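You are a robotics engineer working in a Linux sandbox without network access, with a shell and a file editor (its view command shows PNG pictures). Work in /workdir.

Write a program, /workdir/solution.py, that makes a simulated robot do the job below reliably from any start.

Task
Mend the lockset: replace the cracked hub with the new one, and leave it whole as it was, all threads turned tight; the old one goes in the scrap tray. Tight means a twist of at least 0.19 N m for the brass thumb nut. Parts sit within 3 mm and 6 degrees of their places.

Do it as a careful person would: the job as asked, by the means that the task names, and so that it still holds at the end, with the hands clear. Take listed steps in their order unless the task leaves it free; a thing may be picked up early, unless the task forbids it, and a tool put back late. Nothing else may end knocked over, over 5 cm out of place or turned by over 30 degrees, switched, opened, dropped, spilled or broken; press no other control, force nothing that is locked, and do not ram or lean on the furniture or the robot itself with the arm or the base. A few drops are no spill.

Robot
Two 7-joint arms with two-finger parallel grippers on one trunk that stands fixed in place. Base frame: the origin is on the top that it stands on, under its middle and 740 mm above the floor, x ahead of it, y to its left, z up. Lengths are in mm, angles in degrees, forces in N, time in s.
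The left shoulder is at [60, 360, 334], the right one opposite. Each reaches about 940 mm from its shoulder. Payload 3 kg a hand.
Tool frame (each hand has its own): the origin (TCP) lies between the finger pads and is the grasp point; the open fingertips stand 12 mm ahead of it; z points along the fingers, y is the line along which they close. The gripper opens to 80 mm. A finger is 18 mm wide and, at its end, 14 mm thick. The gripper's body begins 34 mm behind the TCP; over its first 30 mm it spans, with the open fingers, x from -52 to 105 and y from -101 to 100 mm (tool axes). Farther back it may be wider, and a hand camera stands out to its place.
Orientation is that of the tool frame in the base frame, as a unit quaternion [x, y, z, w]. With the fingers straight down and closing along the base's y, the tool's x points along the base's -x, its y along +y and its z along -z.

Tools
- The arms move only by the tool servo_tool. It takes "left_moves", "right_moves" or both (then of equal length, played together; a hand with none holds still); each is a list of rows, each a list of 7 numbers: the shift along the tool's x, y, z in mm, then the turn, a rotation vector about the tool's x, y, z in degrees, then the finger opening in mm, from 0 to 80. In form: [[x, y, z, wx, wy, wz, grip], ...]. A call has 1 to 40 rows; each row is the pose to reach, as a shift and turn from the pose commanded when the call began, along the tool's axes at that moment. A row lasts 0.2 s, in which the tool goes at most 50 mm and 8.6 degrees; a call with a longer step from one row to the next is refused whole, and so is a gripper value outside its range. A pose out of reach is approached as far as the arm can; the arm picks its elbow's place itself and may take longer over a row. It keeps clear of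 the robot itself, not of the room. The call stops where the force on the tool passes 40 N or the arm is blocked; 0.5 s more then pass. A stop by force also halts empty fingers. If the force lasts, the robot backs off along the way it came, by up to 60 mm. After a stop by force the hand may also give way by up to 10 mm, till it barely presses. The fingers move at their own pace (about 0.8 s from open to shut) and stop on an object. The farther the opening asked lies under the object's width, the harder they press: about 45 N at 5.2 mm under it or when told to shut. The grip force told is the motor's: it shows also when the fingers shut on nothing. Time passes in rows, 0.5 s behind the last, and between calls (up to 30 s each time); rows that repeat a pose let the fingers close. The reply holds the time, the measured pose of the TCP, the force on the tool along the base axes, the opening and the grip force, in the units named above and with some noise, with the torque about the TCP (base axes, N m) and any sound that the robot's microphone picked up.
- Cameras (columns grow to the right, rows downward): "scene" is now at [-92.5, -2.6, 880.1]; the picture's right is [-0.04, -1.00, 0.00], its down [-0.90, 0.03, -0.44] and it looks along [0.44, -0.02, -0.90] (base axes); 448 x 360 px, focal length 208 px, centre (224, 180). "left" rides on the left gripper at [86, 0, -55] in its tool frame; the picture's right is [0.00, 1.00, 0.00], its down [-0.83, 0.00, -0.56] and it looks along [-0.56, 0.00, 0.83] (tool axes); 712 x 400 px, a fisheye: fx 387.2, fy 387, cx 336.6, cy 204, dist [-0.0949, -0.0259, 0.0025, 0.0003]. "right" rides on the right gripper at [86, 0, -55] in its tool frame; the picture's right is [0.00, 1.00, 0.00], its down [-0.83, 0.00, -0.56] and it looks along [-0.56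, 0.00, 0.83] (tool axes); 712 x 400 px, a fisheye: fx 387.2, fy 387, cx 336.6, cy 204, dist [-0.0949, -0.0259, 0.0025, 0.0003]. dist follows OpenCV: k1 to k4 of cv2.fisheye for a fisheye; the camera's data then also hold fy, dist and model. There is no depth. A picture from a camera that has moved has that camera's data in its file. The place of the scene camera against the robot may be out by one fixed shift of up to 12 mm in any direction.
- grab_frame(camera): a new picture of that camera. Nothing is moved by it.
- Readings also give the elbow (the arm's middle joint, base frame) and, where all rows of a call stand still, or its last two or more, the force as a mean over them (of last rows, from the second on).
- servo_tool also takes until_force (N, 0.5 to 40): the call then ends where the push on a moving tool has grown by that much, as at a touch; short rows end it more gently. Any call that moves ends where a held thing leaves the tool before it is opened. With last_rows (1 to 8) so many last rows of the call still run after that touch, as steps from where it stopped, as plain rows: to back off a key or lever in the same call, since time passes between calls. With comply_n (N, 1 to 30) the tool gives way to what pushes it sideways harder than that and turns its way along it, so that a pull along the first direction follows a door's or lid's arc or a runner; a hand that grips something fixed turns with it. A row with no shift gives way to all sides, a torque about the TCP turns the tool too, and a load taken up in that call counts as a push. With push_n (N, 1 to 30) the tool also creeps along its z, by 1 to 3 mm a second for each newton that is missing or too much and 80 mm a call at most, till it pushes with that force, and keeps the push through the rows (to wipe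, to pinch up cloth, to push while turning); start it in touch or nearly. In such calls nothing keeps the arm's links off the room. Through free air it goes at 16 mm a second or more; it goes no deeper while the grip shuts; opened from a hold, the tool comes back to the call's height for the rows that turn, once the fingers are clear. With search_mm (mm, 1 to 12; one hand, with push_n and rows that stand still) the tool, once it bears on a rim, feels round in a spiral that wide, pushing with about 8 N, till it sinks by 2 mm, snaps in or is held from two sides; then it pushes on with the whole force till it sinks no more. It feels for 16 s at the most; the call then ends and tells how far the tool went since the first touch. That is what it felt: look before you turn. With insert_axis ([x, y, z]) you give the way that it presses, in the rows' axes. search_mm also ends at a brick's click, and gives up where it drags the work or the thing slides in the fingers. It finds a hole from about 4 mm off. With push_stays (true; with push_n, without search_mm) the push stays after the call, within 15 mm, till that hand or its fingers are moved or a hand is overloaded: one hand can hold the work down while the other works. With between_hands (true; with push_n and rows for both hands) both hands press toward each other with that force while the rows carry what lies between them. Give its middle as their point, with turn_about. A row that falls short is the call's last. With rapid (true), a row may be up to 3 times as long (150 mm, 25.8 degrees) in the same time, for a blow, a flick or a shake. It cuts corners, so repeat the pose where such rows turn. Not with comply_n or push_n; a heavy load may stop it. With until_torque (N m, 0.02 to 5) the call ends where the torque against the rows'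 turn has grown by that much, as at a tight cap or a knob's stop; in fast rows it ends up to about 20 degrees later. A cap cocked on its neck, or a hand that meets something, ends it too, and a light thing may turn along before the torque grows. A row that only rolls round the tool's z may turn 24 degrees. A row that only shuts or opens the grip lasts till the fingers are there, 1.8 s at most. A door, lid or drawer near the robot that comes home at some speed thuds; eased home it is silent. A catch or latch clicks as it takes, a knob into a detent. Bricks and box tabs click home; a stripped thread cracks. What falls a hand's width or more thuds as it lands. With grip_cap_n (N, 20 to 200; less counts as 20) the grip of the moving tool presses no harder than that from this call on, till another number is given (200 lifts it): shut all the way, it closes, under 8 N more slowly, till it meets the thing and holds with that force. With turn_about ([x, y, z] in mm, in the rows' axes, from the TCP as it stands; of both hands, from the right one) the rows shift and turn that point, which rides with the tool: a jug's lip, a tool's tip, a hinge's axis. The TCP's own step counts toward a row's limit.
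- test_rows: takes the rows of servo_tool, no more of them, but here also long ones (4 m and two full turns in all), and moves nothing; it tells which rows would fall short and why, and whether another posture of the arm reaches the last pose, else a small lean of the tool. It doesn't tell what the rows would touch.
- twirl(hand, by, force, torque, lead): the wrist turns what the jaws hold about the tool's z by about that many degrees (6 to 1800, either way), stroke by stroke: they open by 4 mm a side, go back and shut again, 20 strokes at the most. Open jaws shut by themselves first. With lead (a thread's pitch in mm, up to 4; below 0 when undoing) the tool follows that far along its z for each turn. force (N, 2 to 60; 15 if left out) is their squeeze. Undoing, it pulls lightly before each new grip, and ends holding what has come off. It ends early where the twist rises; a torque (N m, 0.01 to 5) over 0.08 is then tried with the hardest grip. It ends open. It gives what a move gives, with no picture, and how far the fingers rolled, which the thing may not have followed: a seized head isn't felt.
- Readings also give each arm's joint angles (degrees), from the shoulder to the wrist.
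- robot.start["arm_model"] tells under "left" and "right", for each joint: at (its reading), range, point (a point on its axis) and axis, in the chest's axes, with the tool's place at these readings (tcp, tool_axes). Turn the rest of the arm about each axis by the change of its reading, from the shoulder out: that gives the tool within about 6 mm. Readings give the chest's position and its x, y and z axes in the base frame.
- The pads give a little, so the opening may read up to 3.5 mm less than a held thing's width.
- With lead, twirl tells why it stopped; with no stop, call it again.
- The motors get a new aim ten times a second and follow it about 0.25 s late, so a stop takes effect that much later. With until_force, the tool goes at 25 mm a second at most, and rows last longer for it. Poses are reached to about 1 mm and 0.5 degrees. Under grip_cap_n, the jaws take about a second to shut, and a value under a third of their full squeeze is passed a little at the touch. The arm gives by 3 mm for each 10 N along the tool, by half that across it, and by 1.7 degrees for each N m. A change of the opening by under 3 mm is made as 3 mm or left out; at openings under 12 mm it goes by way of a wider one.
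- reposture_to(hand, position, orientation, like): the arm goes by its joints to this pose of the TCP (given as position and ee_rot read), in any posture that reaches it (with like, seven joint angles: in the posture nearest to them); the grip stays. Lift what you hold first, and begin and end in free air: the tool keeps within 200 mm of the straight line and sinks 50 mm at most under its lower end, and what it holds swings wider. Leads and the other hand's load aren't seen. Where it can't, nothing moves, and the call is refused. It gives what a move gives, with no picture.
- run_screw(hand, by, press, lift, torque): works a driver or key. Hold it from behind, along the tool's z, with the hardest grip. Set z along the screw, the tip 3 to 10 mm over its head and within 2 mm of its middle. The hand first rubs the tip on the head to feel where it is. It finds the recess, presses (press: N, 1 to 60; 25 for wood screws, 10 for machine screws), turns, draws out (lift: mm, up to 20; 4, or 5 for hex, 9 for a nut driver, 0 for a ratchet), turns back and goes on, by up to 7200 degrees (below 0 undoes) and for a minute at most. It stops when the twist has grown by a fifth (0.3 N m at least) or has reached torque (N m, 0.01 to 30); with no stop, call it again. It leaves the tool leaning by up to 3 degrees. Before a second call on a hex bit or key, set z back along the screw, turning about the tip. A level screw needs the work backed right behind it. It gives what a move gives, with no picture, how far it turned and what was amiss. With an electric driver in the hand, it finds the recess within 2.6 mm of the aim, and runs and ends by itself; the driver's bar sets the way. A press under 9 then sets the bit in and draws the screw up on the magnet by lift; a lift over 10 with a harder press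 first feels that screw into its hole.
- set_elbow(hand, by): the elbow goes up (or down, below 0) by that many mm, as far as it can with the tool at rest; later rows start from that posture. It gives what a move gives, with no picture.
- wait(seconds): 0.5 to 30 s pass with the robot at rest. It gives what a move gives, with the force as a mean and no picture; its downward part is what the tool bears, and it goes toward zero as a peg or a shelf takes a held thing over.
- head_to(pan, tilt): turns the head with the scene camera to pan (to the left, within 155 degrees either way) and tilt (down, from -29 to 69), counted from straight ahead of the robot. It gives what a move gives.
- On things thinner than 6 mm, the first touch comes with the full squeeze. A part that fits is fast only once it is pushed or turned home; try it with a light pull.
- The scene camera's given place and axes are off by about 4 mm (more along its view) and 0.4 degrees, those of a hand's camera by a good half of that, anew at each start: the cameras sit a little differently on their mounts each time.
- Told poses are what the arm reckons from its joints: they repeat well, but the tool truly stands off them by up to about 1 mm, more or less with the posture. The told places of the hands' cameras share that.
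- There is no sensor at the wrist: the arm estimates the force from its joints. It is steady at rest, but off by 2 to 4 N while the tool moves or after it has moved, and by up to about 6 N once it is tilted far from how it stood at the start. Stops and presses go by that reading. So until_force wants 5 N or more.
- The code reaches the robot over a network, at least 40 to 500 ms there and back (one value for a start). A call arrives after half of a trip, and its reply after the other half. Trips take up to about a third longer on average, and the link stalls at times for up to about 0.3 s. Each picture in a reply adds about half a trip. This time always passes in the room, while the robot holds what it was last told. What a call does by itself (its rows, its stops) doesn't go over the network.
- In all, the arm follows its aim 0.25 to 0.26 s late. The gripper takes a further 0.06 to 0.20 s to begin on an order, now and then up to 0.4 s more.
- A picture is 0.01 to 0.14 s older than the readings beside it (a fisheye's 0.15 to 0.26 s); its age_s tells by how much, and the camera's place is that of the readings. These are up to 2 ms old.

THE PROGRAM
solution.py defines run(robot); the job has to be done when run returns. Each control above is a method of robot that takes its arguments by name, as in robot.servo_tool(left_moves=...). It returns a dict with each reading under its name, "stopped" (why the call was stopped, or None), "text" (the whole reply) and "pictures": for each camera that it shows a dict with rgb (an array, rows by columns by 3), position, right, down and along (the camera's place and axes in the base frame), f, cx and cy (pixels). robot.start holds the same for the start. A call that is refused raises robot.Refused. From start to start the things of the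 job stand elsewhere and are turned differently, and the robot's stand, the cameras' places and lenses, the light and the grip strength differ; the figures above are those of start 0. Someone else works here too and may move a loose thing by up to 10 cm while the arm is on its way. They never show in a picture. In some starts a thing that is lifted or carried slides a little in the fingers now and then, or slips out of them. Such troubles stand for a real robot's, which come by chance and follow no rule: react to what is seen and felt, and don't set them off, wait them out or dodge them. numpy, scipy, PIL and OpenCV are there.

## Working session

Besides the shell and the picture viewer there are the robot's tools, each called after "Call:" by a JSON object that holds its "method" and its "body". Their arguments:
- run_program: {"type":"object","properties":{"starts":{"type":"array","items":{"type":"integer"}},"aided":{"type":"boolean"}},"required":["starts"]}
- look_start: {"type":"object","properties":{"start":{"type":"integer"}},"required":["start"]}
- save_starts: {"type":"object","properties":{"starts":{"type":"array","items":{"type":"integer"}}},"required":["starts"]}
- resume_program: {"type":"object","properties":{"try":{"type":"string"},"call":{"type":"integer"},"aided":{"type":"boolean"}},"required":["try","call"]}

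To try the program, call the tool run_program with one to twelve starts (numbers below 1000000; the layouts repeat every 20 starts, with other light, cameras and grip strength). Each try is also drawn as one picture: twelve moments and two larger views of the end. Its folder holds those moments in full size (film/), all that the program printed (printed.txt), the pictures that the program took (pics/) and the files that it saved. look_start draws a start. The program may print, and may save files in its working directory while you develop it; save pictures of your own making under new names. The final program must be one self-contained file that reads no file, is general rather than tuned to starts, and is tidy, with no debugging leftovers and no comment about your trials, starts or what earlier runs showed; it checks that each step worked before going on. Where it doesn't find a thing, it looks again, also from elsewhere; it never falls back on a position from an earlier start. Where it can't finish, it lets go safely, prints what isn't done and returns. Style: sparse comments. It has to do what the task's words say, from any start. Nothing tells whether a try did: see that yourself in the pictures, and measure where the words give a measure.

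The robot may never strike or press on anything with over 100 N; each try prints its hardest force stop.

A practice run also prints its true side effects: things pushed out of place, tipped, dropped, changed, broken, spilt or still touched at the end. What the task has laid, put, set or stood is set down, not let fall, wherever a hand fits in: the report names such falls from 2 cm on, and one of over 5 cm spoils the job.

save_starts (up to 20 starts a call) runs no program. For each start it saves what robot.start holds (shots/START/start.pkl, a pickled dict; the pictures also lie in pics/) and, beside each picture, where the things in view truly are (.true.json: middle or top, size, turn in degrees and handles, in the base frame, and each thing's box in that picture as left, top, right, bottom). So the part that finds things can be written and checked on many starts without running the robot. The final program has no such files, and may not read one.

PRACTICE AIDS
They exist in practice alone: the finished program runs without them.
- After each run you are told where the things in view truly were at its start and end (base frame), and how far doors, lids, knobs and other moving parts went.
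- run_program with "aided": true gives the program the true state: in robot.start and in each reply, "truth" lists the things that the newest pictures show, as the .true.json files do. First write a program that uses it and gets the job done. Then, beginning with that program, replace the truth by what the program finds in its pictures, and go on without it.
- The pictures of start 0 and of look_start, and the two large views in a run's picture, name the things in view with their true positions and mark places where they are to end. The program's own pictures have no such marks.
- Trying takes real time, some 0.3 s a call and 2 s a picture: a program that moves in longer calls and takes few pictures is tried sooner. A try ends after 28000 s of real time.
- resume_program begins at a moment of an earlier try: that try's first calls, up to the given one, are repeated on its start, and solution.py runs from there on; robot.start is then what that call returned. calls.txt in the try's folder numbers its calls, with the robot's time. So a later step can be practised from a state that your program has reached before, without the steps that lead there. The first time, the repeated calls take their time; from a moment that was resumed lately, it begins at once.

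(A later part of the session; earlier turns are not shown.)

```bash
cd /workdir; cat src/a_vision.py src/b_parts.py
```

```text
"""Mend a rim lock: strip it, scrap the cracked hub, fit the new one and build the lock up again."""
from functools import lru_cache, partial
from itertools import islice, product

import cv2
import numpy as np
from scipy.optimize import least_squares
from scipy.spatial import ConvexHull
from scipy.spatial.transform import Rotation


class Failed(Exception):
    pass


class Lost(Failed):
    pass


# A pose is x, y, z, the yaw, and the lean about x and y (mm, degrees).

def pose(x=0.0, y=0.0, z=0.0, yaw=0.0):
    return np.array([x, y, z, yaw, 0.0, 0.0])


def wrap(angle, period=360.0):
    return (angle + period / 2) % period - period / 2


def spin(x, y, z):
    return cv2.Rodrigues(np.radians([x, y, z]))[0]


def axes_of(p):
    return spin(p[4], p[5], 0.0) @ spin(0.0, 0.0, p[3])


def pose_of(point, axes):
    up = axes[:, 2] + [1e-9, 0, 0]
    sine = np.hypot(up[0], up[1])
    lean = np.array([-up[1], up[0]]) / sine * np.degrees(np.arctan2(sine, up[2]))
    flat = spin(*lean, 0.0).T @ axes
    return np.r_[point, np.degrees(np.arctan2(flat[1, 0], flat[0, 0])), lean]


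def compose(a, b):
    return pose_of(a[:3] + axes_of(a) @ b[:3], axes_of(a) @ axes_of(b))


def inverse(p):
    return pose_of(-axes_of(p).T @ p[:3], axes_of(p).T)


def upright(p, z=None):
    return pose(p[0], p[1], p[2] if z is None else z, p[3])


def leaning(angle):
    return np.array([0, 0, 0, 0, 0, angle], float)


def rolled(angle):
    return np.array([0, 0, 0, 0, angle, 0], float)


def tilt(p):
    return np.hypot(p[4], p[5])


def carried(points, p):
    return points @ axes_of(p).T + p[:3]


def apart(a, b):
    return np.hypot(a[0] - b[0], a[1] - b[1])


# An outline is rows of point, anticlockwise tangent and polarity (1 lighter inside, -1 darker, 0 either).

def placed(shape, p):
    axes = axes_of(p)
    return np.c_[shape[:, :3] @ axes.T + p[:3], shape[:, 3:6] @ axes.T, shape[:, 6]]


def seen_from(outline, p, eye):
    return placed(outline((eye - p[:3]) @ axes_of(p)), p)


def line(a, b, n, sign=0):
    a, b = np.array(a, float), np.array(b, float)
    t = (np.arange(n)[:, None] + 1) / (n + 1)
    return np.c_[a + t * (b - a), np.tile((b - a) / np.linalg.norm(b - a), (n, 1)), np.full(n, sign)]


def path(corners, z, n, sign=0):
    return np.vstack([line((*a, z), (*b, z), n, sign) for a, b in zip(corners, corners[1:])])


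def arc(x, y, z, r, n, sign=0, middle=0.0, half=180.0):
    a = np.radians(middle + half * ((2 * np.arange(n) + 1) / n - 1))
    return np.c_[x + r * np.cos(a), y + r * np.sin(a), np.full(n, z), -np.sin(a), np.cos(a), np.zeros(n), np.full(n, sign)]


def bearing(x, y, eye):
    return np.degrees(np.arctan2(eye[1] - y, eye[0] - x))


def flanks(x, y, r, z0, z1, eye, n):
    a = np.radians(bearing(x, y, eye))
    b = np.arccos(min(r / apart((x, y), eye), 1.0))
    left, right = [(x + r * np.cos(t), y + r * np.sin(t)) for t in (a + b, a - b)]
    return np.vstack([line((*left, z0), (*left, z1), n), line((*right, z1), (*right, z0), n)])


def slab(x, y, z0, z1, eye, n, sign=0):
    """Silhouette of a box with half sides x and y: the lower edge of the sides in view, else the upper."""
    corners = [(-x, -y), (x, -y), (x, y), (-x, y), (-x, -y)]
    facing = [eye[1] < -y, eye[0] > x, eye[1] > y, eye[0] < -x]
    return np.vstack([path(corners[k:k + 2], z0 if facing[k] else z1, n, sign) for k in range(4)])


def contour(x, y, profile, eye, n, sign=0, middle=0.0, half=180.0):
    """Silhouette of a convex turned body given as (radius, z) pairs; angles count from its far side."""
    r, z = np.array(profile, float).T
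    eye = eye - [x, y, 0]
    sight = np.array([0, 0, z.mean()]) - eye
    distance = np.linalg.norm(sight)
    sight /= distance
    side = np.cross([0, 0, 1], sight)
    side /= np.linalg.norm(side)
    a = np.radians(middle + half * ((2 * np.arange(n) + 1) / n - 1))[:, None]
    normal = np.cos(a) * np.cross(sight, side) + np.sin(a) * side
    for _ in range(4):
        flat = np.hypot(normal[:, 0], normal[:, 1])[:, None]
        k = np.argmax(flat * r + normal[:, 2:] * z, axis=1)
        points = np.c_[normal[:, :2] / flat * r[k, None], z[k]]
        normal = normal - sight * (normal * (points - eye)).sum(1)[:, None] / distance
    tangent = np.cross(normal, points - eye)
    return np.c_[points + [x, y, 0], tangent / np.linalg.norm(tangent, axis=1, keepdims=True), np.full(n, sign)]


def turned(profile):
    return np.vstack([arc(0, 0, z, r, 24)[:, :3] for r, z in profile])


def block(xs, ys, zs):
    return np.array([(x, y, z) for x in xs for y in ys for z in zs], float)


def walls(x, y, thick, top):
    return [body for s in (1, -1) for body in (block((s * x, s * (x - thick)), (-y, y), (0, top)),
                                               block((-x, x), (s * y, s * (y - thick)), (0, top)))]


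class Solid:
    """Something made of convex bodies, each given by its corners."""

    def __init__(self, *bodies):
        self.bodies, self.points = bodies, np.vstack(bodies)
        self.hulls = [ConvexHull(body) for body in bodies]
        self.middle = (self.points.min(0) + self.points.max(0)) / 2
        self.cloud = np.vstack([body + (body.mean(0) - body) * [k / 6, k / 6, 0] for body in bodies for k in range(6)])

    def outline(self, eye):
        distance = np.linalg.norm(eye - self.middle)
        return self.edges(tuple(np.round((eye - self.middle) / distance * 12)), round(distance / 80))

    @lru_cache(maxsize=None)
    def edges(self, direction, distance):
        """The silhouette and the sharp edges in view from any side."""
        eye = self.middle + np.array(direction) / 12 * 80 * max(distance, 1)
        edges = []
        for hull in self.hulls:
            normals, beside = hull.equations[:, :3], hull.neighbors
            front = hull.equations @ np.r_[eye, 1] > 0
            sharp = ((normals[:, None] * normals[beside]).sum(2) < 0.6) & (beside > np.arange(len(beside))[:, None])
            for face, k in np.argwhere(front[:, None] & (~front[beside] | sharp)):
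                a, b = hull.points[np.delete(hull.simplices[face], k)]
                edges.append(line(a, b, int(np.linalg.norm(b - a) / 2.5) + 1))
        shape = np.vstack(edges)
        return shape[~self.hides(shape[:, :3], eye, 0.1)]

    def hides(self, points, eye, margin):
        hidden = np.zeros(len(points), bool)
        for hull in self.hulls:
            outside = points @ hull.equations[:, :3].T + hull.equations[:, 3] + margin
            rate = (eye - points) @ hull.equations[:, :3].T + 1e-9
            crossing = -outside / rate
            hidden |= np.where(rate < 0, crossing, 0).max(1) <= np.where(rate > 0, crossing, 1).min(1)
        return hidden


class View:
    """A picture with its camera; the mount corrects the camera's told pose (mm, degrees, its own axes)."""

    def __init__(self, picture, mount=np.zeros(6)):
        self.picture = picture
        self.image = cv2.GaussianBlur(np.asarray(picture['rgb'], np.float32), (0, 0), 0.6)
        self.brightness = np.median(self.image[::8, 120:-120:8])
        self.remount(mount)

    def remount(self, mount):
        told = np.array([self.picture[k] for k in ('right', 'down', 'along')], float)
        self.eye = np.array(self.picture['position'], float) + mount[:3] @ told
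        self.axes = spin(*mount[3:]) @ told

    def seen_in(self, frame):
        self.eye, self.axes = carried(self.eye, inverse(frame)), self.axes @ axes_of(frame)
        return self

    def pixels(self, points):
        c, q = self.picture, (points - self.eye) @ self.axes.T
        if 'dist' in c:
            r = np.hypot(q[..., 0], q[..., 1]) + 1e-9
            t = np.minimum(np.arctan2(r, q[..., 2]), 1.3)
            scale = t * np.polyval([*c['dist'][::-1], 1.0], t * t) / r
        else:
            scale = 1 / np.maximum(q[..., 2], 1.0)
        return q[..., :2] * scale[..., None] * [c['f'], c.get('fy', c['f'])] + [c['cx'], c['cy']]

    def sees(self, uv):
        c, (h, w) = self.picture, self.image.shape[:2]
        inside = (uv[..., 0] > 3) & (uv[..., 0] < w - 4) & (uv[..., 1] > 3) & (uv[..., 1] < h - 4)
        if 'dist' in c:
            inside &= np.hypot(uv[..., 0] - c['cx'], uv[..., 1] - c['cy']) < 0.84 * c['f']
        return inside

    def colours(self, uv):
        uv = uv.astype(np.float32)
        return cv2.remap(self.image, uv[..., 0], uv[..., 1], cv2.INTER_LINEAR, borderMode=cv2.BORDER_REPLICATE)

    def plan(self, centre, z, half, cell):
        """The picture laid on the level z, in cells along x and y round the centre, and where it is in view."""
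        steps = np.arange(-half, half + 1) * cell
        x, y = np.meshgrid(centre[0] + steps, centre[1] + steps, indexing='ij')
        uv = self.pixels(np.stack([x, y, np.full_like(x, z)], -1))
        return self.colours(uv), self.sees(uv)

    def edges(self, shape, reach):
        """The nearest strong edge across each outline point: its pixel, normal and strength."""
        uv = self.pixels(shape[:, :3])
        along = self.pixels(shape[:, :3] + 0.3 * shape[:, 3:6]) - uv
        along /= np.linalg.norm(along, axis=1, keepdims=True) + 1e-9
        normal = along[:, ::-1] * [-1, 1]
        steps = np.arange(-reach - 1.5, reach + 1.6, 0.5)
        across = uv[:, None] + steps[:, None] * normal[:, None]
        profile = sum(self.colours(across + k * along[:, None]) for k in (-1, 0, 1)) / 3
        change = (profile[:, 2:] - profile[:, :-2]) / np.sqrt(profile.mean(2)[:, 1:-1, None] + 25) * 10
        strength = np.linalg.norm(change, axis=2) / np.sqrt(3)
        strength *= np.where(shape[:, 6:7] * change.sum(2) > 0, 0.1, 1.0)
        inner = strength[:, 1:-1]
        peak = (inner >= strength[:, :-2]) & (inner >= strength[:, 2:])
        best = np.argmax(peak * np.sqrt(inner) * np.exp(-0.5 * (steps[2:-2] / reach) ** 2), axis=1)
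        rows = np.arange(len(uv))
        a, b, c = (strength[rows, best + k] for k in range(3))
        offset = steps[best + 2] + 0.5 * np.clip((a - c) / (2 * (a - 2 * b + c) - 1e-9), -1, 1)
        return uv + offset[:, None] * normal, normal, b * peak[rows, best] * self.sees(uv)


NEAR, FAR = (6, 4, 3, 2, 2), (10, 7, 4, 3, 2)


def solve(views, model, start, slack, reaches=NEAR):
    """Fit model(parameters, view) to the edges; slack is how far each parameter is trusted (0: fixed).
    Returns the parameters and the share of the outline that lies on an edge, all directions counting alike."""
    start, slack = np.array(start, float), np.array(slack, float)
    free, x = np.flatnonzero(slack), start.copy()
    prior = 1 / slack[free] ** 2
    for reach in reaches:
        found = [view.edges(model(x, view), reach) for view in views]
        weight = np.concatenate([np.clip((strength - 1.5) / 6, 0, 1) for _, _, strength in found])

        def misfit(p):
            return np.concatenate([((view.pixels(model(p, view)[:, :3]) - uv) * normal).sum(1)
                                   for view, (uv, normal, _) in zip(views, found)])

        error = misfit(x)
        slope = np.stack([(misfit(x + 0.01 * np.eye(len(x))[k]) - error) / 0.01 for k in free], 1)
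        step = np.zeros(len(free))
        for spread in reach * np.array([1, 0.6, 0.4, 0.3, 0.3]):
            w = weight / (1 + ((error + slope @ step) / spread) ** 2) ** 2
            step = -np.linalg.solve(slope.T @ (slope * w[:, None]) + np.diag(prior),
                                    slope.T @ (w * error) + prior * (x - start)[free])
        x[free] += step
    seen = np.concatenate([view.sees(uv) for view, (uv, _, _) in zip(views, found)])
    normals = np.vstack([normal for _, normal, _ in found])
    hit = (np.abs(misfit(x)) < 1.0) & (weight > 0.2)
    expected = (normals.T * np.where(seen, 1.0, 0.3)) @ normals + 1e-6 * np.eye(2)
    return x, np.trace(np.linalg.solve(expected, normals[hit].T @ normals[hit])) / 2


def refine(views, outline, start, slack, reaches=NEAR):
    shapes = {view: outline((view.eye - start[:3]) @ axes_of(start)) for view in views}
    return solve(views, lambda p, view: placed(shapes[view], p), start, slack, reaches)


def edge_field(view, centre, z, half, cell):
    image, seen = view.plan(centre, z, half, cell)
    image = 20 * np.sqrt(cv2.GaussianBlur(image, (0, 0), 0.6) + 25)
    image += 1.5 * (image - image.mean(2, keepdims=True))
    gx, gy = (cv2.Sobel(image, cv2.CV_32F, *order) / 8 for order in ((0, 1), (1, 0)))
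    xx, yy, xy = (gx * gx).mean(2), (gy * gy).mean(2), (gx * gy).mean(2)
    power = xx + yy + 16
    field = [(xx - yy) / power, 2 * xy / power, gx.mean(2) / np.sqrt(power), gy.mean(2) / np.sqrt(power)]
    return np.array([cv2.GaussianBlur(f * seen, (0, 0), 0.8) for f in field], np.float32)


def candidates(view, outline, guess, span, turns, cell, count):
    """The poses within span of the guess at which the outline best matches the picture's edges."""
    n = int(span / cell)
    half = n + int((np.hypot(*seen_from(outline, guess, view.eye)[:, :2].T - guess[:2, None]).max() + 10) / cell)
    fields, scores = {}, np.zeros((len(turns), 2 * n + 1, 2 * n + 1), np.float32)
    for score, turn in zip(scores, turns):
        shape = seen_from(outline, guess + pose(yaw=turn), view.eye)[::2]
        level = 6.0 * np.round(shape[:, 2] / 6)
        a, b = ((view.eye + (p - view.eye) * ((level - view.eye[2]) / (p[:, 2] - view.eye[2]))[:, None])[:, :2]
                for p in (shape[:, :3], shape[:, :3] + 0.3 * shape[:, 3:6]))
        normals = ((b - a) / (np.linalg.norm(b - a, axis=1, keepdims=True) + 1e-9))[:, ::-1] * [1, -1]
        cells = np.clip(np.round((a - guess[:2]) / cell).astype(int) + half - n, 0, 2 * (half - n))
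        for z, (i, j), (nx, ny), sign in zip(level, cells, normals.tolist(), shape[:, 6].tolist()):
            if z not in fields:
                fields[z] = edge_field(view, guess, z, half, cell)
            f = fields[z][:, i:i + 2 * n + 1, j:j + 2 * n + 1]
            score += -sign * nx * f[2] - sign * ny * f[3] if sign else (nx * nx - ny * ny) * f[0] + 2 * nx * ny * f[1]
        score /= len(shape)
    best = scores.max(0)
    peaks = np.argwhere(best >= cv2.dilate(best, np.ones((5, 5))))
    peaks = sorted(peaks, key=lambda p: -best[p[0], p[1]])[:count]
    return [guess + pose((i - n) * cell, (j - n) * cell, 0, turns[scores[:, i, j].argmax()]) for i, j in peaks]


def matches(view, outline, guess, span, turns=(0,), slack=(3, 3, 0, 0, 0, 0)):
    """Fitted poses near the guess with their shares, the best first."""
    size = np.ptp(seen_from(outline, guess, view.eye)[:, :2], axis=0).max()
    cell, count = (np.clip(size / 25, 1.2, 2), 8) if span > 20 else (1.0, 2)
    fits = [refine([view], outline, p, slack) for p in candidates(view, outline, guess, span, turns, cell, count)]
    return sorted(fits, key=lambda fit: -fit[1])


# The parts, each in its own frame with z = 0 at its foot; the lock's frame has z = 0 on the table.

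BOARD_TOP = 12.0
PITCH, THREAD = 0.8, 5.0
STUDS = (36.0, -61.0), (-36.0, 61.0)
PIVOT = -19.5, 15.5
SPINDLE = 0.0, -32.0
KNOB_HEAD = (12, 53.5), (25, 59.1), (26.8, 61.4), (26.8, 72), (25, 75.3), (11.9, 81.1)

KNOB = Solid(turned(KNOB_HEAD), turned([(9.2, 39), (9.2, 53.5)]), turned([(13.3, 32), (13.3, 35.5), (9.2, 39)]),
             block((-4, 4), (-4, 4), (0, 32)))
ROSE = Solid(turned([(23, 0), (23, 9.6), (12, 12.9)]))
NUT = Solid(turned([(12.1, 4), (12.1, 14)]), turned([(7.5, 0), (7.5, 4)]))
COVER = Solid(block((-50, 50), (-75, 75), (0, 3)), block((-16, 16), (8, 26), (3, 17.5)))
LEVER = Solid(block((-6.7, 6.7), (-58, -6), (0.5, 12)), turned([(7, 0), (7, 12.5)]))
STAND = Solid(turned([(23.8, 0), (23.8, 36)]))
TRAY = Solid(block((-55, 55), (-45, 45), (-4, 0)), *walls(55, 45, 6, 18))
HUB = Solid(turned([(9.4, 0), (9.4, 38)]), block((-24, 24), (-4.5, 4.5), (3, 9.3)))

# The lock's case with its works, and the cleats, the board and the leaflet round it.
WORKS = (((-22, 5), (49, 85), 34), ((-5, 8), (2, 49), 19), ((23, 43), (52, 92), 33), ((26, 39), (14, 52), 32),
         ((28, 36), (-43, 14), 27), ((13, 28), (-30, -25), 27))
PINS = (PIVOT, 6, 26), (PIVOT, 3, 38), ((-29, -15), 2, 33), *((stud, r, top) for stud in STUDS for r, top in ((6, 40), (2.5, 55)))
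CASE = Solid(block((-50, 50), (-75, 75), (0, 16)), *walls(50, 75, 3, 40), *(block(xs, ys, (16, top)) for xs, ys, top in WORKS),
             *(turned([(r, 16), (r, top)]) + [*at, 0] for at, r, top in PINS),
             *(block(xs, (-40, 40), (0, 20)) for xs in ((-65, -50), (50, 65))), block((-30, 30), (-90, -75), (0, 20)),
             block((-170, 170), (-400, 400), (0, BOARD_TOP)),
             np.array([(x, y, z) for x, z in ((182, 0), (182, 8), (339, 267), (378, 0)) for y in (-295, 250)], float))


def knob_outline(eye):
    return contour(0, 0, KNOB_HEAD, eye, 70, 1)


def held_knob_outline(eye):
    sides = [line((x, y, a), (x, y, b), 16) for x, y, a, b in ((-4, 4, 18, 0), (-4, -4, 0, 18))]
    return np.vstack([contour(0, 0, KNOB_HEAD, eye, 24, 1, 180, 65), arc(0, 0, 32, 13.4, 20, 0, 180, 70),
                      *sides, path([(-4, 4), (-4, -4)], 0, 12)])


def stand_outline(eye):
    return np.vstack([arc(0, 0, 36, 23.8, 60), arc(0, 0, 36, 9.4, 24), flanks(0, 0, 23.8, 2, 35, eye, 10),
                      arc(0, 0, 0, 23.8, 20, 0, bearing(0, 0, eye), 60)])


def rose_outline(eye):
    return np.vstack([arc(0, 0, 12.9, 10.5, 36), contour(0, 0, [(23, 0), (23, 9.6), (12, 12.9)], eye, 70)])


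def nut_top(eye):
    return np.vstack([arc(0, 0, 14, 12.1, 48), arc(0, 0, 14, 2.7, 16, -1)])


def nut_outline(eye):
    return np.vstack([nut_top(eye), arc(0, 0, 4, 12.1, 20, 0, bearing(0, 0, eye), 70)])


def keyhole(z):
    return np.vstack([arc(7, 17, z, 4, 16, -1, 0, 140), path([(3, 18.4), (-10.9, 20.1)], z, 10, -1),
                      path([(-10.9, 20.1), (-10.9, 13.9)], z, 4, -1), path([(-10.9, 13.9), (3, 15.6)], z, 10, -1)])


def cover_outline(eye):
    holes = [arc(x, y, z, r, n, 0, bearing(x, y, eye) + side, 45) for z, side in ((3, 0), (0, 180))
             for (x, y), r, n in ((STUDS[0], 3.4, 4), (STUDS[1], 3.4, 4), (SPINDLE, 10.7, 10))]
    return np.vstack([slab(50, 75, 0, 3, eye, 26, -1), keyhole(17.5), *holes])


def lever_outline(eye):
    return np.vstack([path([(-6.7, -7), (-6.7, -58)], 11.5, 20), path([(-6.7, -58), (6.7, -58)], 11.5, 10),
                      path([(6.7, -58), (6.7, -7)], 11.5, 20), arc(0, 0, 12.8, 7, 20, 0, 90, 115),
                      arc(0, 0, 12.8, 3.2, 16, -1)])


def lever_way_up(p, views, last):
    """Upside down the lever differs only in the shading of the countersink under its eye, which is hidden on its side."""
    up, down = sorted((p, compose(p, pose(z=12.5) + leaning(180))), key=tilt)
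    if tilt(up) > 35:
        return min((up, down), key=lambda q: tilt(compose(inverse(last), q)))
    shifts = block(*[np.arange(-1.5, 1.6, 0.25)] * 2, (0,))[:, None]
    inner, outer = (np.vstack([view.colours(view.pixels(carried(arc(0, 0, 12.5, r, 24)[:, :3] + shifts, up))).mean(2) + 1
                               for view in views]) for r in (4.2, 5.6))
    return up if ((inner / outer - 1) ** 2).mean(1).min() < 0.09 ** 2 else down


def hub_top(eye):
    return np.vstack([contour(0, 0, [(9.4, 28), (9.4, 37), (8.4, 38)], eye, 24, 0, 0, 85),
                      slab(4.25, 4.25, 38, 38, eye, 8, -1)])


def hub_outline(eye):
    arm = path([(11, -4.5), (24, -4.5), (24, 4.5), (11, 4.5)], 9.3, 7)
    return np.vstack([hub_top(eye), flanks(0, 0, 9.4, 14, 35, eye, 8), arm, placed(arm, pose(yaw=180))])


def stud_outline(eye):
    return np.vstack([contour(0, 0, [(2.5, 0), (2.5, 11), (1.5, 12)], eye, 12, 0, 0, 80), flanks(0, 0, 2.5, 1, 11, eye, 8)])


def covered_lock_outline(eye):
    return np.vstack([slab(50, 75, 43, 43, eye, 36), keyhole(57.5)])


def closed_lock_outline(eye):
    return np.vstack([covered_lock_outline(eye), *(seen_from(nut_top, pose(x, y, 43), eye) for x, y in STUDS)])


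def whole_lock_outline(eye):
    return np.vstack([slab(50, 75, 12, 43, eye, 20, -1), closed_lock_outline(eye)[::2],
                      seen_from(knob_outline, pose(*SPINDLE, 23.5), eye)[::2]])


def open_lock_outline(eye):
    studs = [seen_from(stud_outline, pose(x, y, 43), eye) for x, y in STUDS]
    return np.vstack([slab(50, 75, 40, 40, eye, 36), *studs])


def tray_in(view, guess, span):
    """The pose of the red tray, if all of it is in view."""
    cell = 3.0
    half = int(span / cell)
    image, seen = view.plan(guess, 28, half, cell)
    r, g, b = image.transpose(2, 0, 1) + 5
    red = cv2.morphologyEx(((r > 1.8 * g) & (g < 1.45 * b) & seen).astype(np.uint8), cv2.MORPH_CLOSE, np.ones((5, 5)))
    for blob in sorted(cv2.findContours(red, cv2.RETR_EXTERNAL, cv2.CHAIN_APPROX_NONE)[0], key=cv2.contourArea)[::-1]:
        (j, i), sides, angle = cv2.minAreaRect(blob)
        if 75 < min(sides) * cell < 120 and 95 < max(sides) * cell < 140:
            return pose(guess[0] + (i - half) * cell, guess[1] + (j - half) * cell, 16, 90 * (sides[0] > sides[1]) - angle)
    return None
```

```bash
cd /workdir; cat src/c_bench.py src/c_hand.py
```

```text
# A pinch is a pose on a part whose y axis the fingers close along, the width there, and how far along z they may be off.

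def across(width, z, play):
    return [(pose(z=z, yaw=yaw), width, play) for yaw in range(0, 180, 10)]


def endwise(width, radius, z):
    return [(compose(compose(pose(z=z, yaw=yaw), rolled(90)), pose(z=radius)), width, 1) for yaw in range(0, 360, 30)]


class Thing:
    """Something to be found. period is its outline's symmetry in degrees (0: round), over the hand's pose for a look."""

    def __init__(self, name, outline=None, period=0, over=pose(), solid=None, at=None):
        self.name, self.outline, self.period, self.over, self.solid, self.pose = name, outline, period, over, solid, at
        self.symmetry = period or 1

    def fits(self, view, guess, span, swing):
        turns = np.arange(-swing, swing + 1, 5) if self.period else (0,)
        return matches(view, self.outline, guess, span, turns, (3, 3, 0, 3 if self.period else 0, 0, 0))


class Part(Thing):
    """A part of the lock. It has a seat into which it goes by depth, a width between the fingers and a gap for them,
    the room it needs on the board, leans at which it may come to lie, and the lean from which it still rocks upright.
    Its place is one of lock, hand, board, stand, tray and astray."""

    def __init__(self, name, outline, period, grip, solid, tint, seat, depth, width, gap, room, leans, rocks, pinches):
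        super().__init__(name, outline, period, grip, solid, seat)
        self.tint, self.seat, self.depth, self.width, self.gap, self.room = tint, seat, depth, width, gap, room
        self.leans, self.rocks, self.pinches = leans, rocks, pinches
        self.landings = (*np.linspace(0, rocks, 4), 90, 98, 106)
        self.place, self.spot, self.regripped = 'lock', None, False

    def middle(self, p):
        return carried(self.solid.middle, p)

    def foot(self, p):
        """The point under its middle at the height of its lowest point."""
        return np.r_[self.middle(p)[:2], carried(self.solid.points, p)[:, 2].min()]

    def core(self, p):
        middle = self.middle(p)
        return middle + 0.75 * (carried(self.solid.cloud[::5], p) - middle)

    def likeness(self, p, view):
        """1 where the view shows the part's colour at p, down to 0.5 where it shows none of it."""
        colours = view.colours(view.pixels(self.core(p))[None])[0]
        brass = (colours[:, 0] - colours[:, 2]) / (colours[:, 0] + colours[:, 2] + 15) > 0.32
        light = colours.mean(1) / view.brightness
        alike = {'brass': brass, 'light': (light > 0.8) & ~brass, 'dark': (light < 1.1) & ~brass}[self.tint]
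        return min(0.5 + alike.mean(), 1)

    def lies(self):
        """The ways in which it may lie: its pose on its foot, its outline then, and the turns that look different."""
        for lean in ((0, 0), *self.leans):
            rest = np.r_[0, 0, 0, 0, lean]
            rest = rest - pose(*self.foot(rest))
            outline = self.outline if tilt(rest) < 25 else self.solid.outline
            alike = not self.period and not 0 < tilt(rest) < 170
            yield rest, partial(seen_from, outline, rest), np.arange(0, 1 if alike else 360, 10 if self.solid is NUT else 6)


class Relief:
    """The heights of everything round the lock, in cells of a millimetre."""

    def __init__(self, lock, things):
        self.origin = inverse(compose(lock, pose(-400, -600)))
        self.heights = np.zeros((800, 1200), np.float32)
        self.heights[:, :160] = 90  # the drop cloth
        for thing in things:
            for hull in thing.solid.hulls:
                self.add(hull, compose(self.origin, thing.pose))
        self.heights = cv2.dilate(self.heights, np.ones((3, 3)))

    def cells(self, points):
        return tuple(np.clip(np.round(points[..., :2]).astype(int), 0, np.array(self.heights.shape) - 1).T)

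    def add(self, hull, p):
        x, y, across, along = cv2.boundingRect(np.float32(carried(hull.points, p)[:, :2]))
        points = np.mgrid[x:x + across, y:y + along].reshape(2, -1).T
        normals = hull.equations[:, :3] @ axes_of(p).T + [0, 0, 1e-9]
        z = p[2] - (normals[:, :2] @ (points - p[:2]).T + hull.equations[:, 3:]) / normals[:, 2:]
        top, bottom = z[normals[:, 2] > 0].min(0), z[normals[:, 2] < 0].max(0)
        cells = self.cells(points)
        self.heights[cells] = np.maximum(self.heights[cells], np.where(top >= bottom, top, 0))

    def gaps(self, points):
        return points[:, 2] - self.heights[self.cells(carried(points, self.origin))]

    def clearance(self, points):
        return self.gaps(points).min()

    def unrest(self, points):
        """How far a body floats over the relief, or is sunk in it."""
        gaps = self.gaps(points)
        return max(gaps.min(), -gaps[points[:, 2] < points[:, 2].min() + 2].max(), 0)


class Bench:
    """What is on the work board, and where it was last seen."""

    def __init__(self):
        anyhow = [(lean, 0) for lean in (30, 60, 90, 120, 150, 179)]
        self.lock = Thing('lock', whole_lock_outline, 360, pose(0, -15, 125, 90), CASE, pose())
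        self.stand = Thing('stand', stand_outline, solid=STAND)
        self.tray = Thing('tray', solid=TRAY)
        self.knob = Part('knob', knob_outline, 0, pose(z=68.5), KNOB, 'light', seat=pose(*SPINDLE, 23.5), depth=30.5,
                         width=53, gap=76, room=(60, 60), leans=[(45, 0), (67, 0), (90, 0), (179, 0)], rocks=0,
                         pinches=across(53, 64, 3) + across(26.3, 34, 1) + endwise(26, 17, 67))
        self.knob.symmetry, self.knob.landings = 90, (0, 67, 80, 95, 105)
        self.rose = Part('rose', rose_outline, 0, pose(z=14, yaw=90), ROSE, 'brass', seat=pose(*SPINDLE, 43), depth=11,
                         width=45.2, gap=58, room=(48, 30), leans=anyhow, rocks=66,
                         pinches=across(45.2, 6, 2) + endwise(12.5, 15, 6.5))
        self.nuts = [Part('nut', nut_outline, 0, pose(z=14.5, yaw=90), NUT, 'brass', seat=pose(*stud, 43), depth=7,
                          width=23.9, gap=33, room=(36, 24), leans=anyhow, rocks=33,
                          pinches=across(23.9, 9, 3) + endwise(14, 3, 7)) for stud in STUDS]
        self.cover = Part('cover', cover_outline, 360, pose(0, 17, 17, 180), COVER, 'dark', seat=pose(z=40), depth=15,
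                          width=17.8, gap=32, room=(58, 83), leans=[(0, 16), (0, -16), (12, 0), (-12, 0)], rocks=21,
                          pinches=[(pose(0, 17, 11), 17.8, 3), (pose(0, 17, 11, 90), 32, 3)])
        self.lever = Part('lever', lever_outline, 360, pose(0, -13, 15, 90), LEVER, 'light', seat=pose(*PIVOT, 26), depth=12.5,
                          width=13.3, gap=22, room=(30, 44), leans=[(0, 90), (22, 0), (-22, 0), (0, 45)], rocks=33,
                          pinches=[(compose(pose(0, y, 6.3, 90), rolled(roll)), width, 4) for y in (-25, -13, -37, -3, -50)
                                   for roll, width in ((0, 13.3), (90, 11.5))] + [(pose(0, -25.5, 6.3), 65, 3)])
        self.lever.landings += (114, 122)
        self.old_hub, self.new_hub = (Part(name, hub_outline, 180, pose(z=36, yaw=90), HUB, tint, seat=pose(*SPINDLE, 16),
                                           depth=9, width=18.5, gap=32, room=(45, 45), leans=anyhow, rocks=21,
                                           pinches=across(18.5, 30, 4) + across(18.5, 20, 4) + endwise(38, 4, 19))
                                      for name, tint in (('cracked hub', 'dark'), ('new hub', 'brass')))
        self.new_hub.pose, self.new_hub.place = None, 'board'
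        self.parts = [self.cover, self.lever, self.rose, *self.nuts, self.old_hub, self.new_hub, self.knob]

    def seat(self, part):
        return compose(self.lock.pose, part.seat)

    def beside_lock(self, x, y):
        return compose(self.lock.pose, pose(x, y, BOARD_TOP))

    def known(self, without=None):
        things = [self.lock, self.stand, self.tray] + [part for part in self.parts if part.place != 'hand']
        return [thing for thing in things if thing.pose is not None and thing is not without]

    def relief(self, without=None):
        return Relief(self.lock.pose, self.known(without))

    def shown(self, part, p, eye):
        """How much of a part at p would be in view, and not in or behind something else."""
        others, middle, points = self.known(part), part.middle(p), np.vstack([eye, part.core(p)])
        if any(other.solid is part.solid and np.linalg.norm(other.middle(other.pose) - middle) < 12 for other in others):
            return 0
        local = [carried(points, inverse(other.pose)) for other in others]
        return 1 - np.any([other.solid.hides(q[1:], q[0], 1.5) for other, q in zip(others, local)], 0).mean()

    def shift(self, lock):
        """Take a new pose of the lock, and with it of everything else on the board."""
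        change = compose(lock, inverse(self.lock.pose))
        for thing in self.known():
            thing.pose = compose(change, thing.pose)

    def in_tray(self, part):
        x, y, z = carried(part.middle(part.pose), inverse(self.tray.pose))
        return abs(x) < 46 and abs(y) < 36 and z < 23

    def free_spots(self, part, hands, blocked=()):
        """Places on the board that the hands reach, with room for the part and the fingers; the nearest first."""
        taken = [(thing.pose[:3], room) for thing, room in ((self.lock, (66, 92)), (self.tray, (72, 72)), (self.stand, (60, 60)))
                 if thing.pose is not None]
        for other in self.parts:
            if other is not part and other.place in ('board', 'astray') and other.pose is not None:
                taken.append((other.middle(other.pose), other.room))
            elif other is not part and other.spot is not None:
                taken.append((other.spot, other.room))
        taken += [(point, part.room) for point in blocked]
        taken = [(carried(point, inverse(self.lock.pose)), np.add(room, part.room)) for point, room in taken]
        spots = []
        for x, y in sorted(((x, y) for x in range(-136, 121, 4) for y in range(-320, 321, 8)), key=lambda p: np.hypot(*p)):
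            if all(abs(x - p[0]) >= room[0] or abs(y - p[1]) >= room[1] for p, room in taken):
                spot = self.beside_lock(x, y)[:3]
                if all(hand.reaches(spot, 25) for hand in hands) and all(apart(spot, other) > 70 for other in spots):
                    spots.append(spot)
        return spots


FLIP = np.array([-1.0, 1.0, -1.0])  # between the tool's axes and a pose's, whose z points up


def patch(xs, ys, z, step=6):
    return block(*(np.linspace(a, b, int((b - a) / step) + 2) for a, b in (xs, ys)), (z,))


# What faces the work: of a finger, and of the gripper's body, the two boxes on it, and the wrist.
FINGER = np.vstack([patch((-9, 9), (0, 14), -12, 4), patch((-9, 9), (14, 20), 7), patch((-9, 9), (20, 28), 17),
                    block((-9, 9), (0, 7, 14), (-6, 0, 8, 16, 24))])
PALM = np.vstack([*(patch((-x, x), (-102, 102), z) for x, z in ((19, 33), (32, 60))),
                  patch((26, 54), (-20, 20), 37), patch((-106, -78), (-17, 17), 47), patch((-117, 55), (-18, 18), 65),
                  *(turned([(r, z)]) for r, z in ((50, 95), (65, 120), (90, 150), (120, 170), (145, 205)))])


class Hand:
    def __init__(self, robot, bench, side, home, height):
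        model = robot.start['arm_model'][side]
        self.robot, self.bench, self.side, self.home, self.height = robot, bench, side, home, height
        self.shoulder, self.limits = model['point'][0][:2], model['range'][6]
        self.rest = pose(self.shoulder[0] + 420, self.shoulder[1] * 1.4, 335, home / 3)
        self.sense = -np.sign(np.dot(model['axis'][6], model['tool_axes'][2]))
        self.mount, self.calibrated, self.twisted, self.opening = np.zeros(6), False, False, 80.0
        self.load = self.hold = self.span = None
        self.read(robot.start)

    def read(self, reply):
        axes = Rotation.from_quat(reply[self.side + '_ee_rot']).as_matrix() * FLIP
        self.pose = pose_of(reply[self.side + '_position'], axes)
        joints = reply[self.side + '_joint angles']
        self.wrist = joints[6]
        self.twisted |= tilt(self.pose) > 12 or abs(joints[2]) > 90
        self.width = reply[self.side + '_gripper_width']
        if self.load and self.width < self.span - 4:
            part, self.load = self.load, None
            part.pose, part.place = compose(self.pose, self.hold), 'astray'
            raise Failed(f'the {part.name} slipped out of the fingers')
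        return reply['stopped']

    def moves(self, rows):
        return {self.side + '_moves': [[float(v) for v in (*row, self.opening)] for row in rows]}

    def play(self, rows, **options):
        return self.read(self.robot.servo_tool(**self.moves(rows), **options))

    def look(self):
        return View(self.robot.grab_frame(camera=self.side)['pictures'][self.side], self.mount)

    def grip(self, opening):
        self.opening = opening
        self.play([np.zeros(6)])

    def take(self, part, hold):
        self.load, self.hold, self.span, part.place = part, hold, self.width, 'hand'

    def release(self, place):
        part, self.load = self.load, None
        part.pose, part.place = compose(self.pose, self.hold), place
        self.let_go(part.gap)

    def let_go(self, gap=0):
        self.grip(min(max(gap, self.width + 9), 80))
        self.rise(self.floor([self.pose]))

    def reaches(self, point, margin=0):
        return 290 + margin < apart(point, self.shoulder) < 745 - margin

    def within_reach(self, p):
        distance = apart(p, self.shoulder)
        return p + pose(*(p[:2] - self.shoulder) * (np.clip(distance, 300, 740) / distance - 1))

    def shape(self, opening):
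        """Points on the hand's underside, in its own frame."""
        finger = FINGER + [0, opening / 2, 0]
        return np.vstack([finger, finger * [1, -1, 1], PALM])

    def can_lean(self, p):
        wrist = carried(np.array([0, 0, 220]), p)
        return tilt(p) < 58 and self.reaches(wrist, -0.6 * tilt(p)) and wrist[0] > 170

    def floor(self, poses):
        """The least height at which the hand and its load pass over the work at these poses."""
        points, relief = self.shape(self.width), self.bench.relief()
        points = np.vstack([points, carried(self.load.solid.cloud, self.hold) if self.load else self.shape(self.opening)])
        return max(self.height, *(p[2] - relief.clearance(carried(points, p)) + 11 for p in poses))

    def step_to(self, goal):
        """The way to a pose, by the turn that the wrist has room for."""
        step = goal - self.pose
        swing = wrap(bearing(*self.shoulder, goal) - bearing(*self.shoulder, self.pose))
        turns = wrap(step[3]) + np.array([0, -360, 360])
        step[3] = turns[np.argmin(np.abs(self.wrist + self.sense * (turns - swing) - np.mean(self.limits)))]
        return step

    def row(self, p):
        way = compose(inverse(self.pose), p)
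        return np.r_[way[:3] * FLIP, Rotation.from_matrix(axes_of(way)).as_rotvec(degrees=True) * FLIP]

    def can_go(self, goal):
        step = self.step_to(np.r_[goal[:2], self.floor([goal]), goal[3:]])
        rows = [self.row(self.pose + step * k / 8) for k in range(1, 9)] + [self.row(goal)]
        return 'every row is in reach' in self.robot.test_rows(**self.moves(rows))['text']

    def move(self, goal, rest=0):
        """Go straight to a pose. Rows count from the measured pose, so a repeat corrects what is left."""
        step = self.step_to(goal)
        turn = np.linalg.norm(step[3:]) + 0.4 * tilt(step)
        if turn + tilt(step) > 170:
            self.move(self.pose + step / 2)
            return self.move(goal, rest)
        n = int(max(np.linalg.norm(step[:3]) / (25 if self.load else 45), turn / 8)) + 1
        stopped = self.play([self.row(self.pose + step * min(k / n, 1)) for k in range(1, n + rest + 1)])
        miss = self.row(goal)
        if stopped or np.linalg.norm(miss[:3]) > 6 or np.linalg.norm(miss[3:]) > 3:
            raise Failed(f'the {self.side} hand fell short of its goal')

    def down(self):
        return -axes_of(self.pose)[2] * FLIP

    def glide(self, z, force, creep=0):
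        """Go slowly up or down to a height, slower still over the last mm, and tell whether a touch ended it."""
        way = self.pose[2] - z
        creep = np.clip(creep, 0, max(way, 0))
        n = min(int(abs(way - creep) / 5) + 1, 30)
        depths = np.r_[np.linspace(0, way - creep, n + 1)[1:], np.linspace(way - creep, way, int(creep / 1.7) + 1)[1:]]
        return bool(self.play([np.r_[self.down() * depth, 0, 0, 0] for depth in depths], until_force=force))

    def rise(self, z):
        if self.pose[2] < z - 3:
            n = int((z - self.pose[2]) / 25) + 1
            if self.play([self.row(self.pose + pose(z=(z - self.pose[2]) * k / n)) for k in range(1, n + 1)]):
                raise Failed(f'the {self.side} hand is caught')

    def travel(self, goal, rest=0):
        """Go to a pose, or as near above it as clears the work."""
        step = self.step_to(goal)
        floor = self.floor([self.pose + step * k / 24 for k in range(25)])
        end = np.r_[goal[:2], max(goal[2], self.floor([goal])), goal[3:]]
        self.rise(floor)
        if end[2] < floor - 3:
            self.move(np.r_[goal[:2], floor, goal[3:]])
        self.move(end, rest)

    def settle(self, goal):
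        """Come down to just above a pose, lined up with it as closely as the arm allows."""
        if self.pose[2] > goal[2] + 12:
            self.move(goal + pose(z=7))
        for above in (5, 4, 3):
            self.move(goal + pose(z=above))
            if apart(self.pose, goal) < 0.3:
                break

    def push(self, **options):
        self.play([np.zeros(6)] * 6, push_n=12, insert_axis=self.down().tolist(), **options)

    def room(self, direction):
        """How far the hand can still turn anticlockwise (1) or clockwise (-1)."""
        return abs(self.limits[int(direction * self.sense > 0)] - self.wrist) - 14

    def roll(self, by, opening, lead=0.0, **options):
        n = int(abs(by) / 23.5) + 1
        first = int(opening == self.opening)
        self.opening = opening
        return self.play([np.array([0, 0, -lead / 360, 0, 0, -1]) * by * k / n for k in range(first, n + 1)], **options)

    def twirl(self, **options):
        return self.read(self.robot.twirl(hand=self.side, force=30, **options)) or ''

    def unload(self):
        if self.load:
            self.glide(0, 9)
            self.release('astray')

    def park(self):
        self.travel(self.rest)

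    def unwind(self):
        """Park the empty hand with the arm in its natural posture."""
        self.rise(300)
        turn = Rotation.from_matrix(axes_of(self.rest) * FLIP).as_quat()
        self.read(self.robot.reposture_to(hand=self.side, position=self.rest[:3].tolist(), orientation=turn.tolist(),
                                          like=[0, 0, 0, 110, 0, 70, -45]))
        self.twisted = False
```

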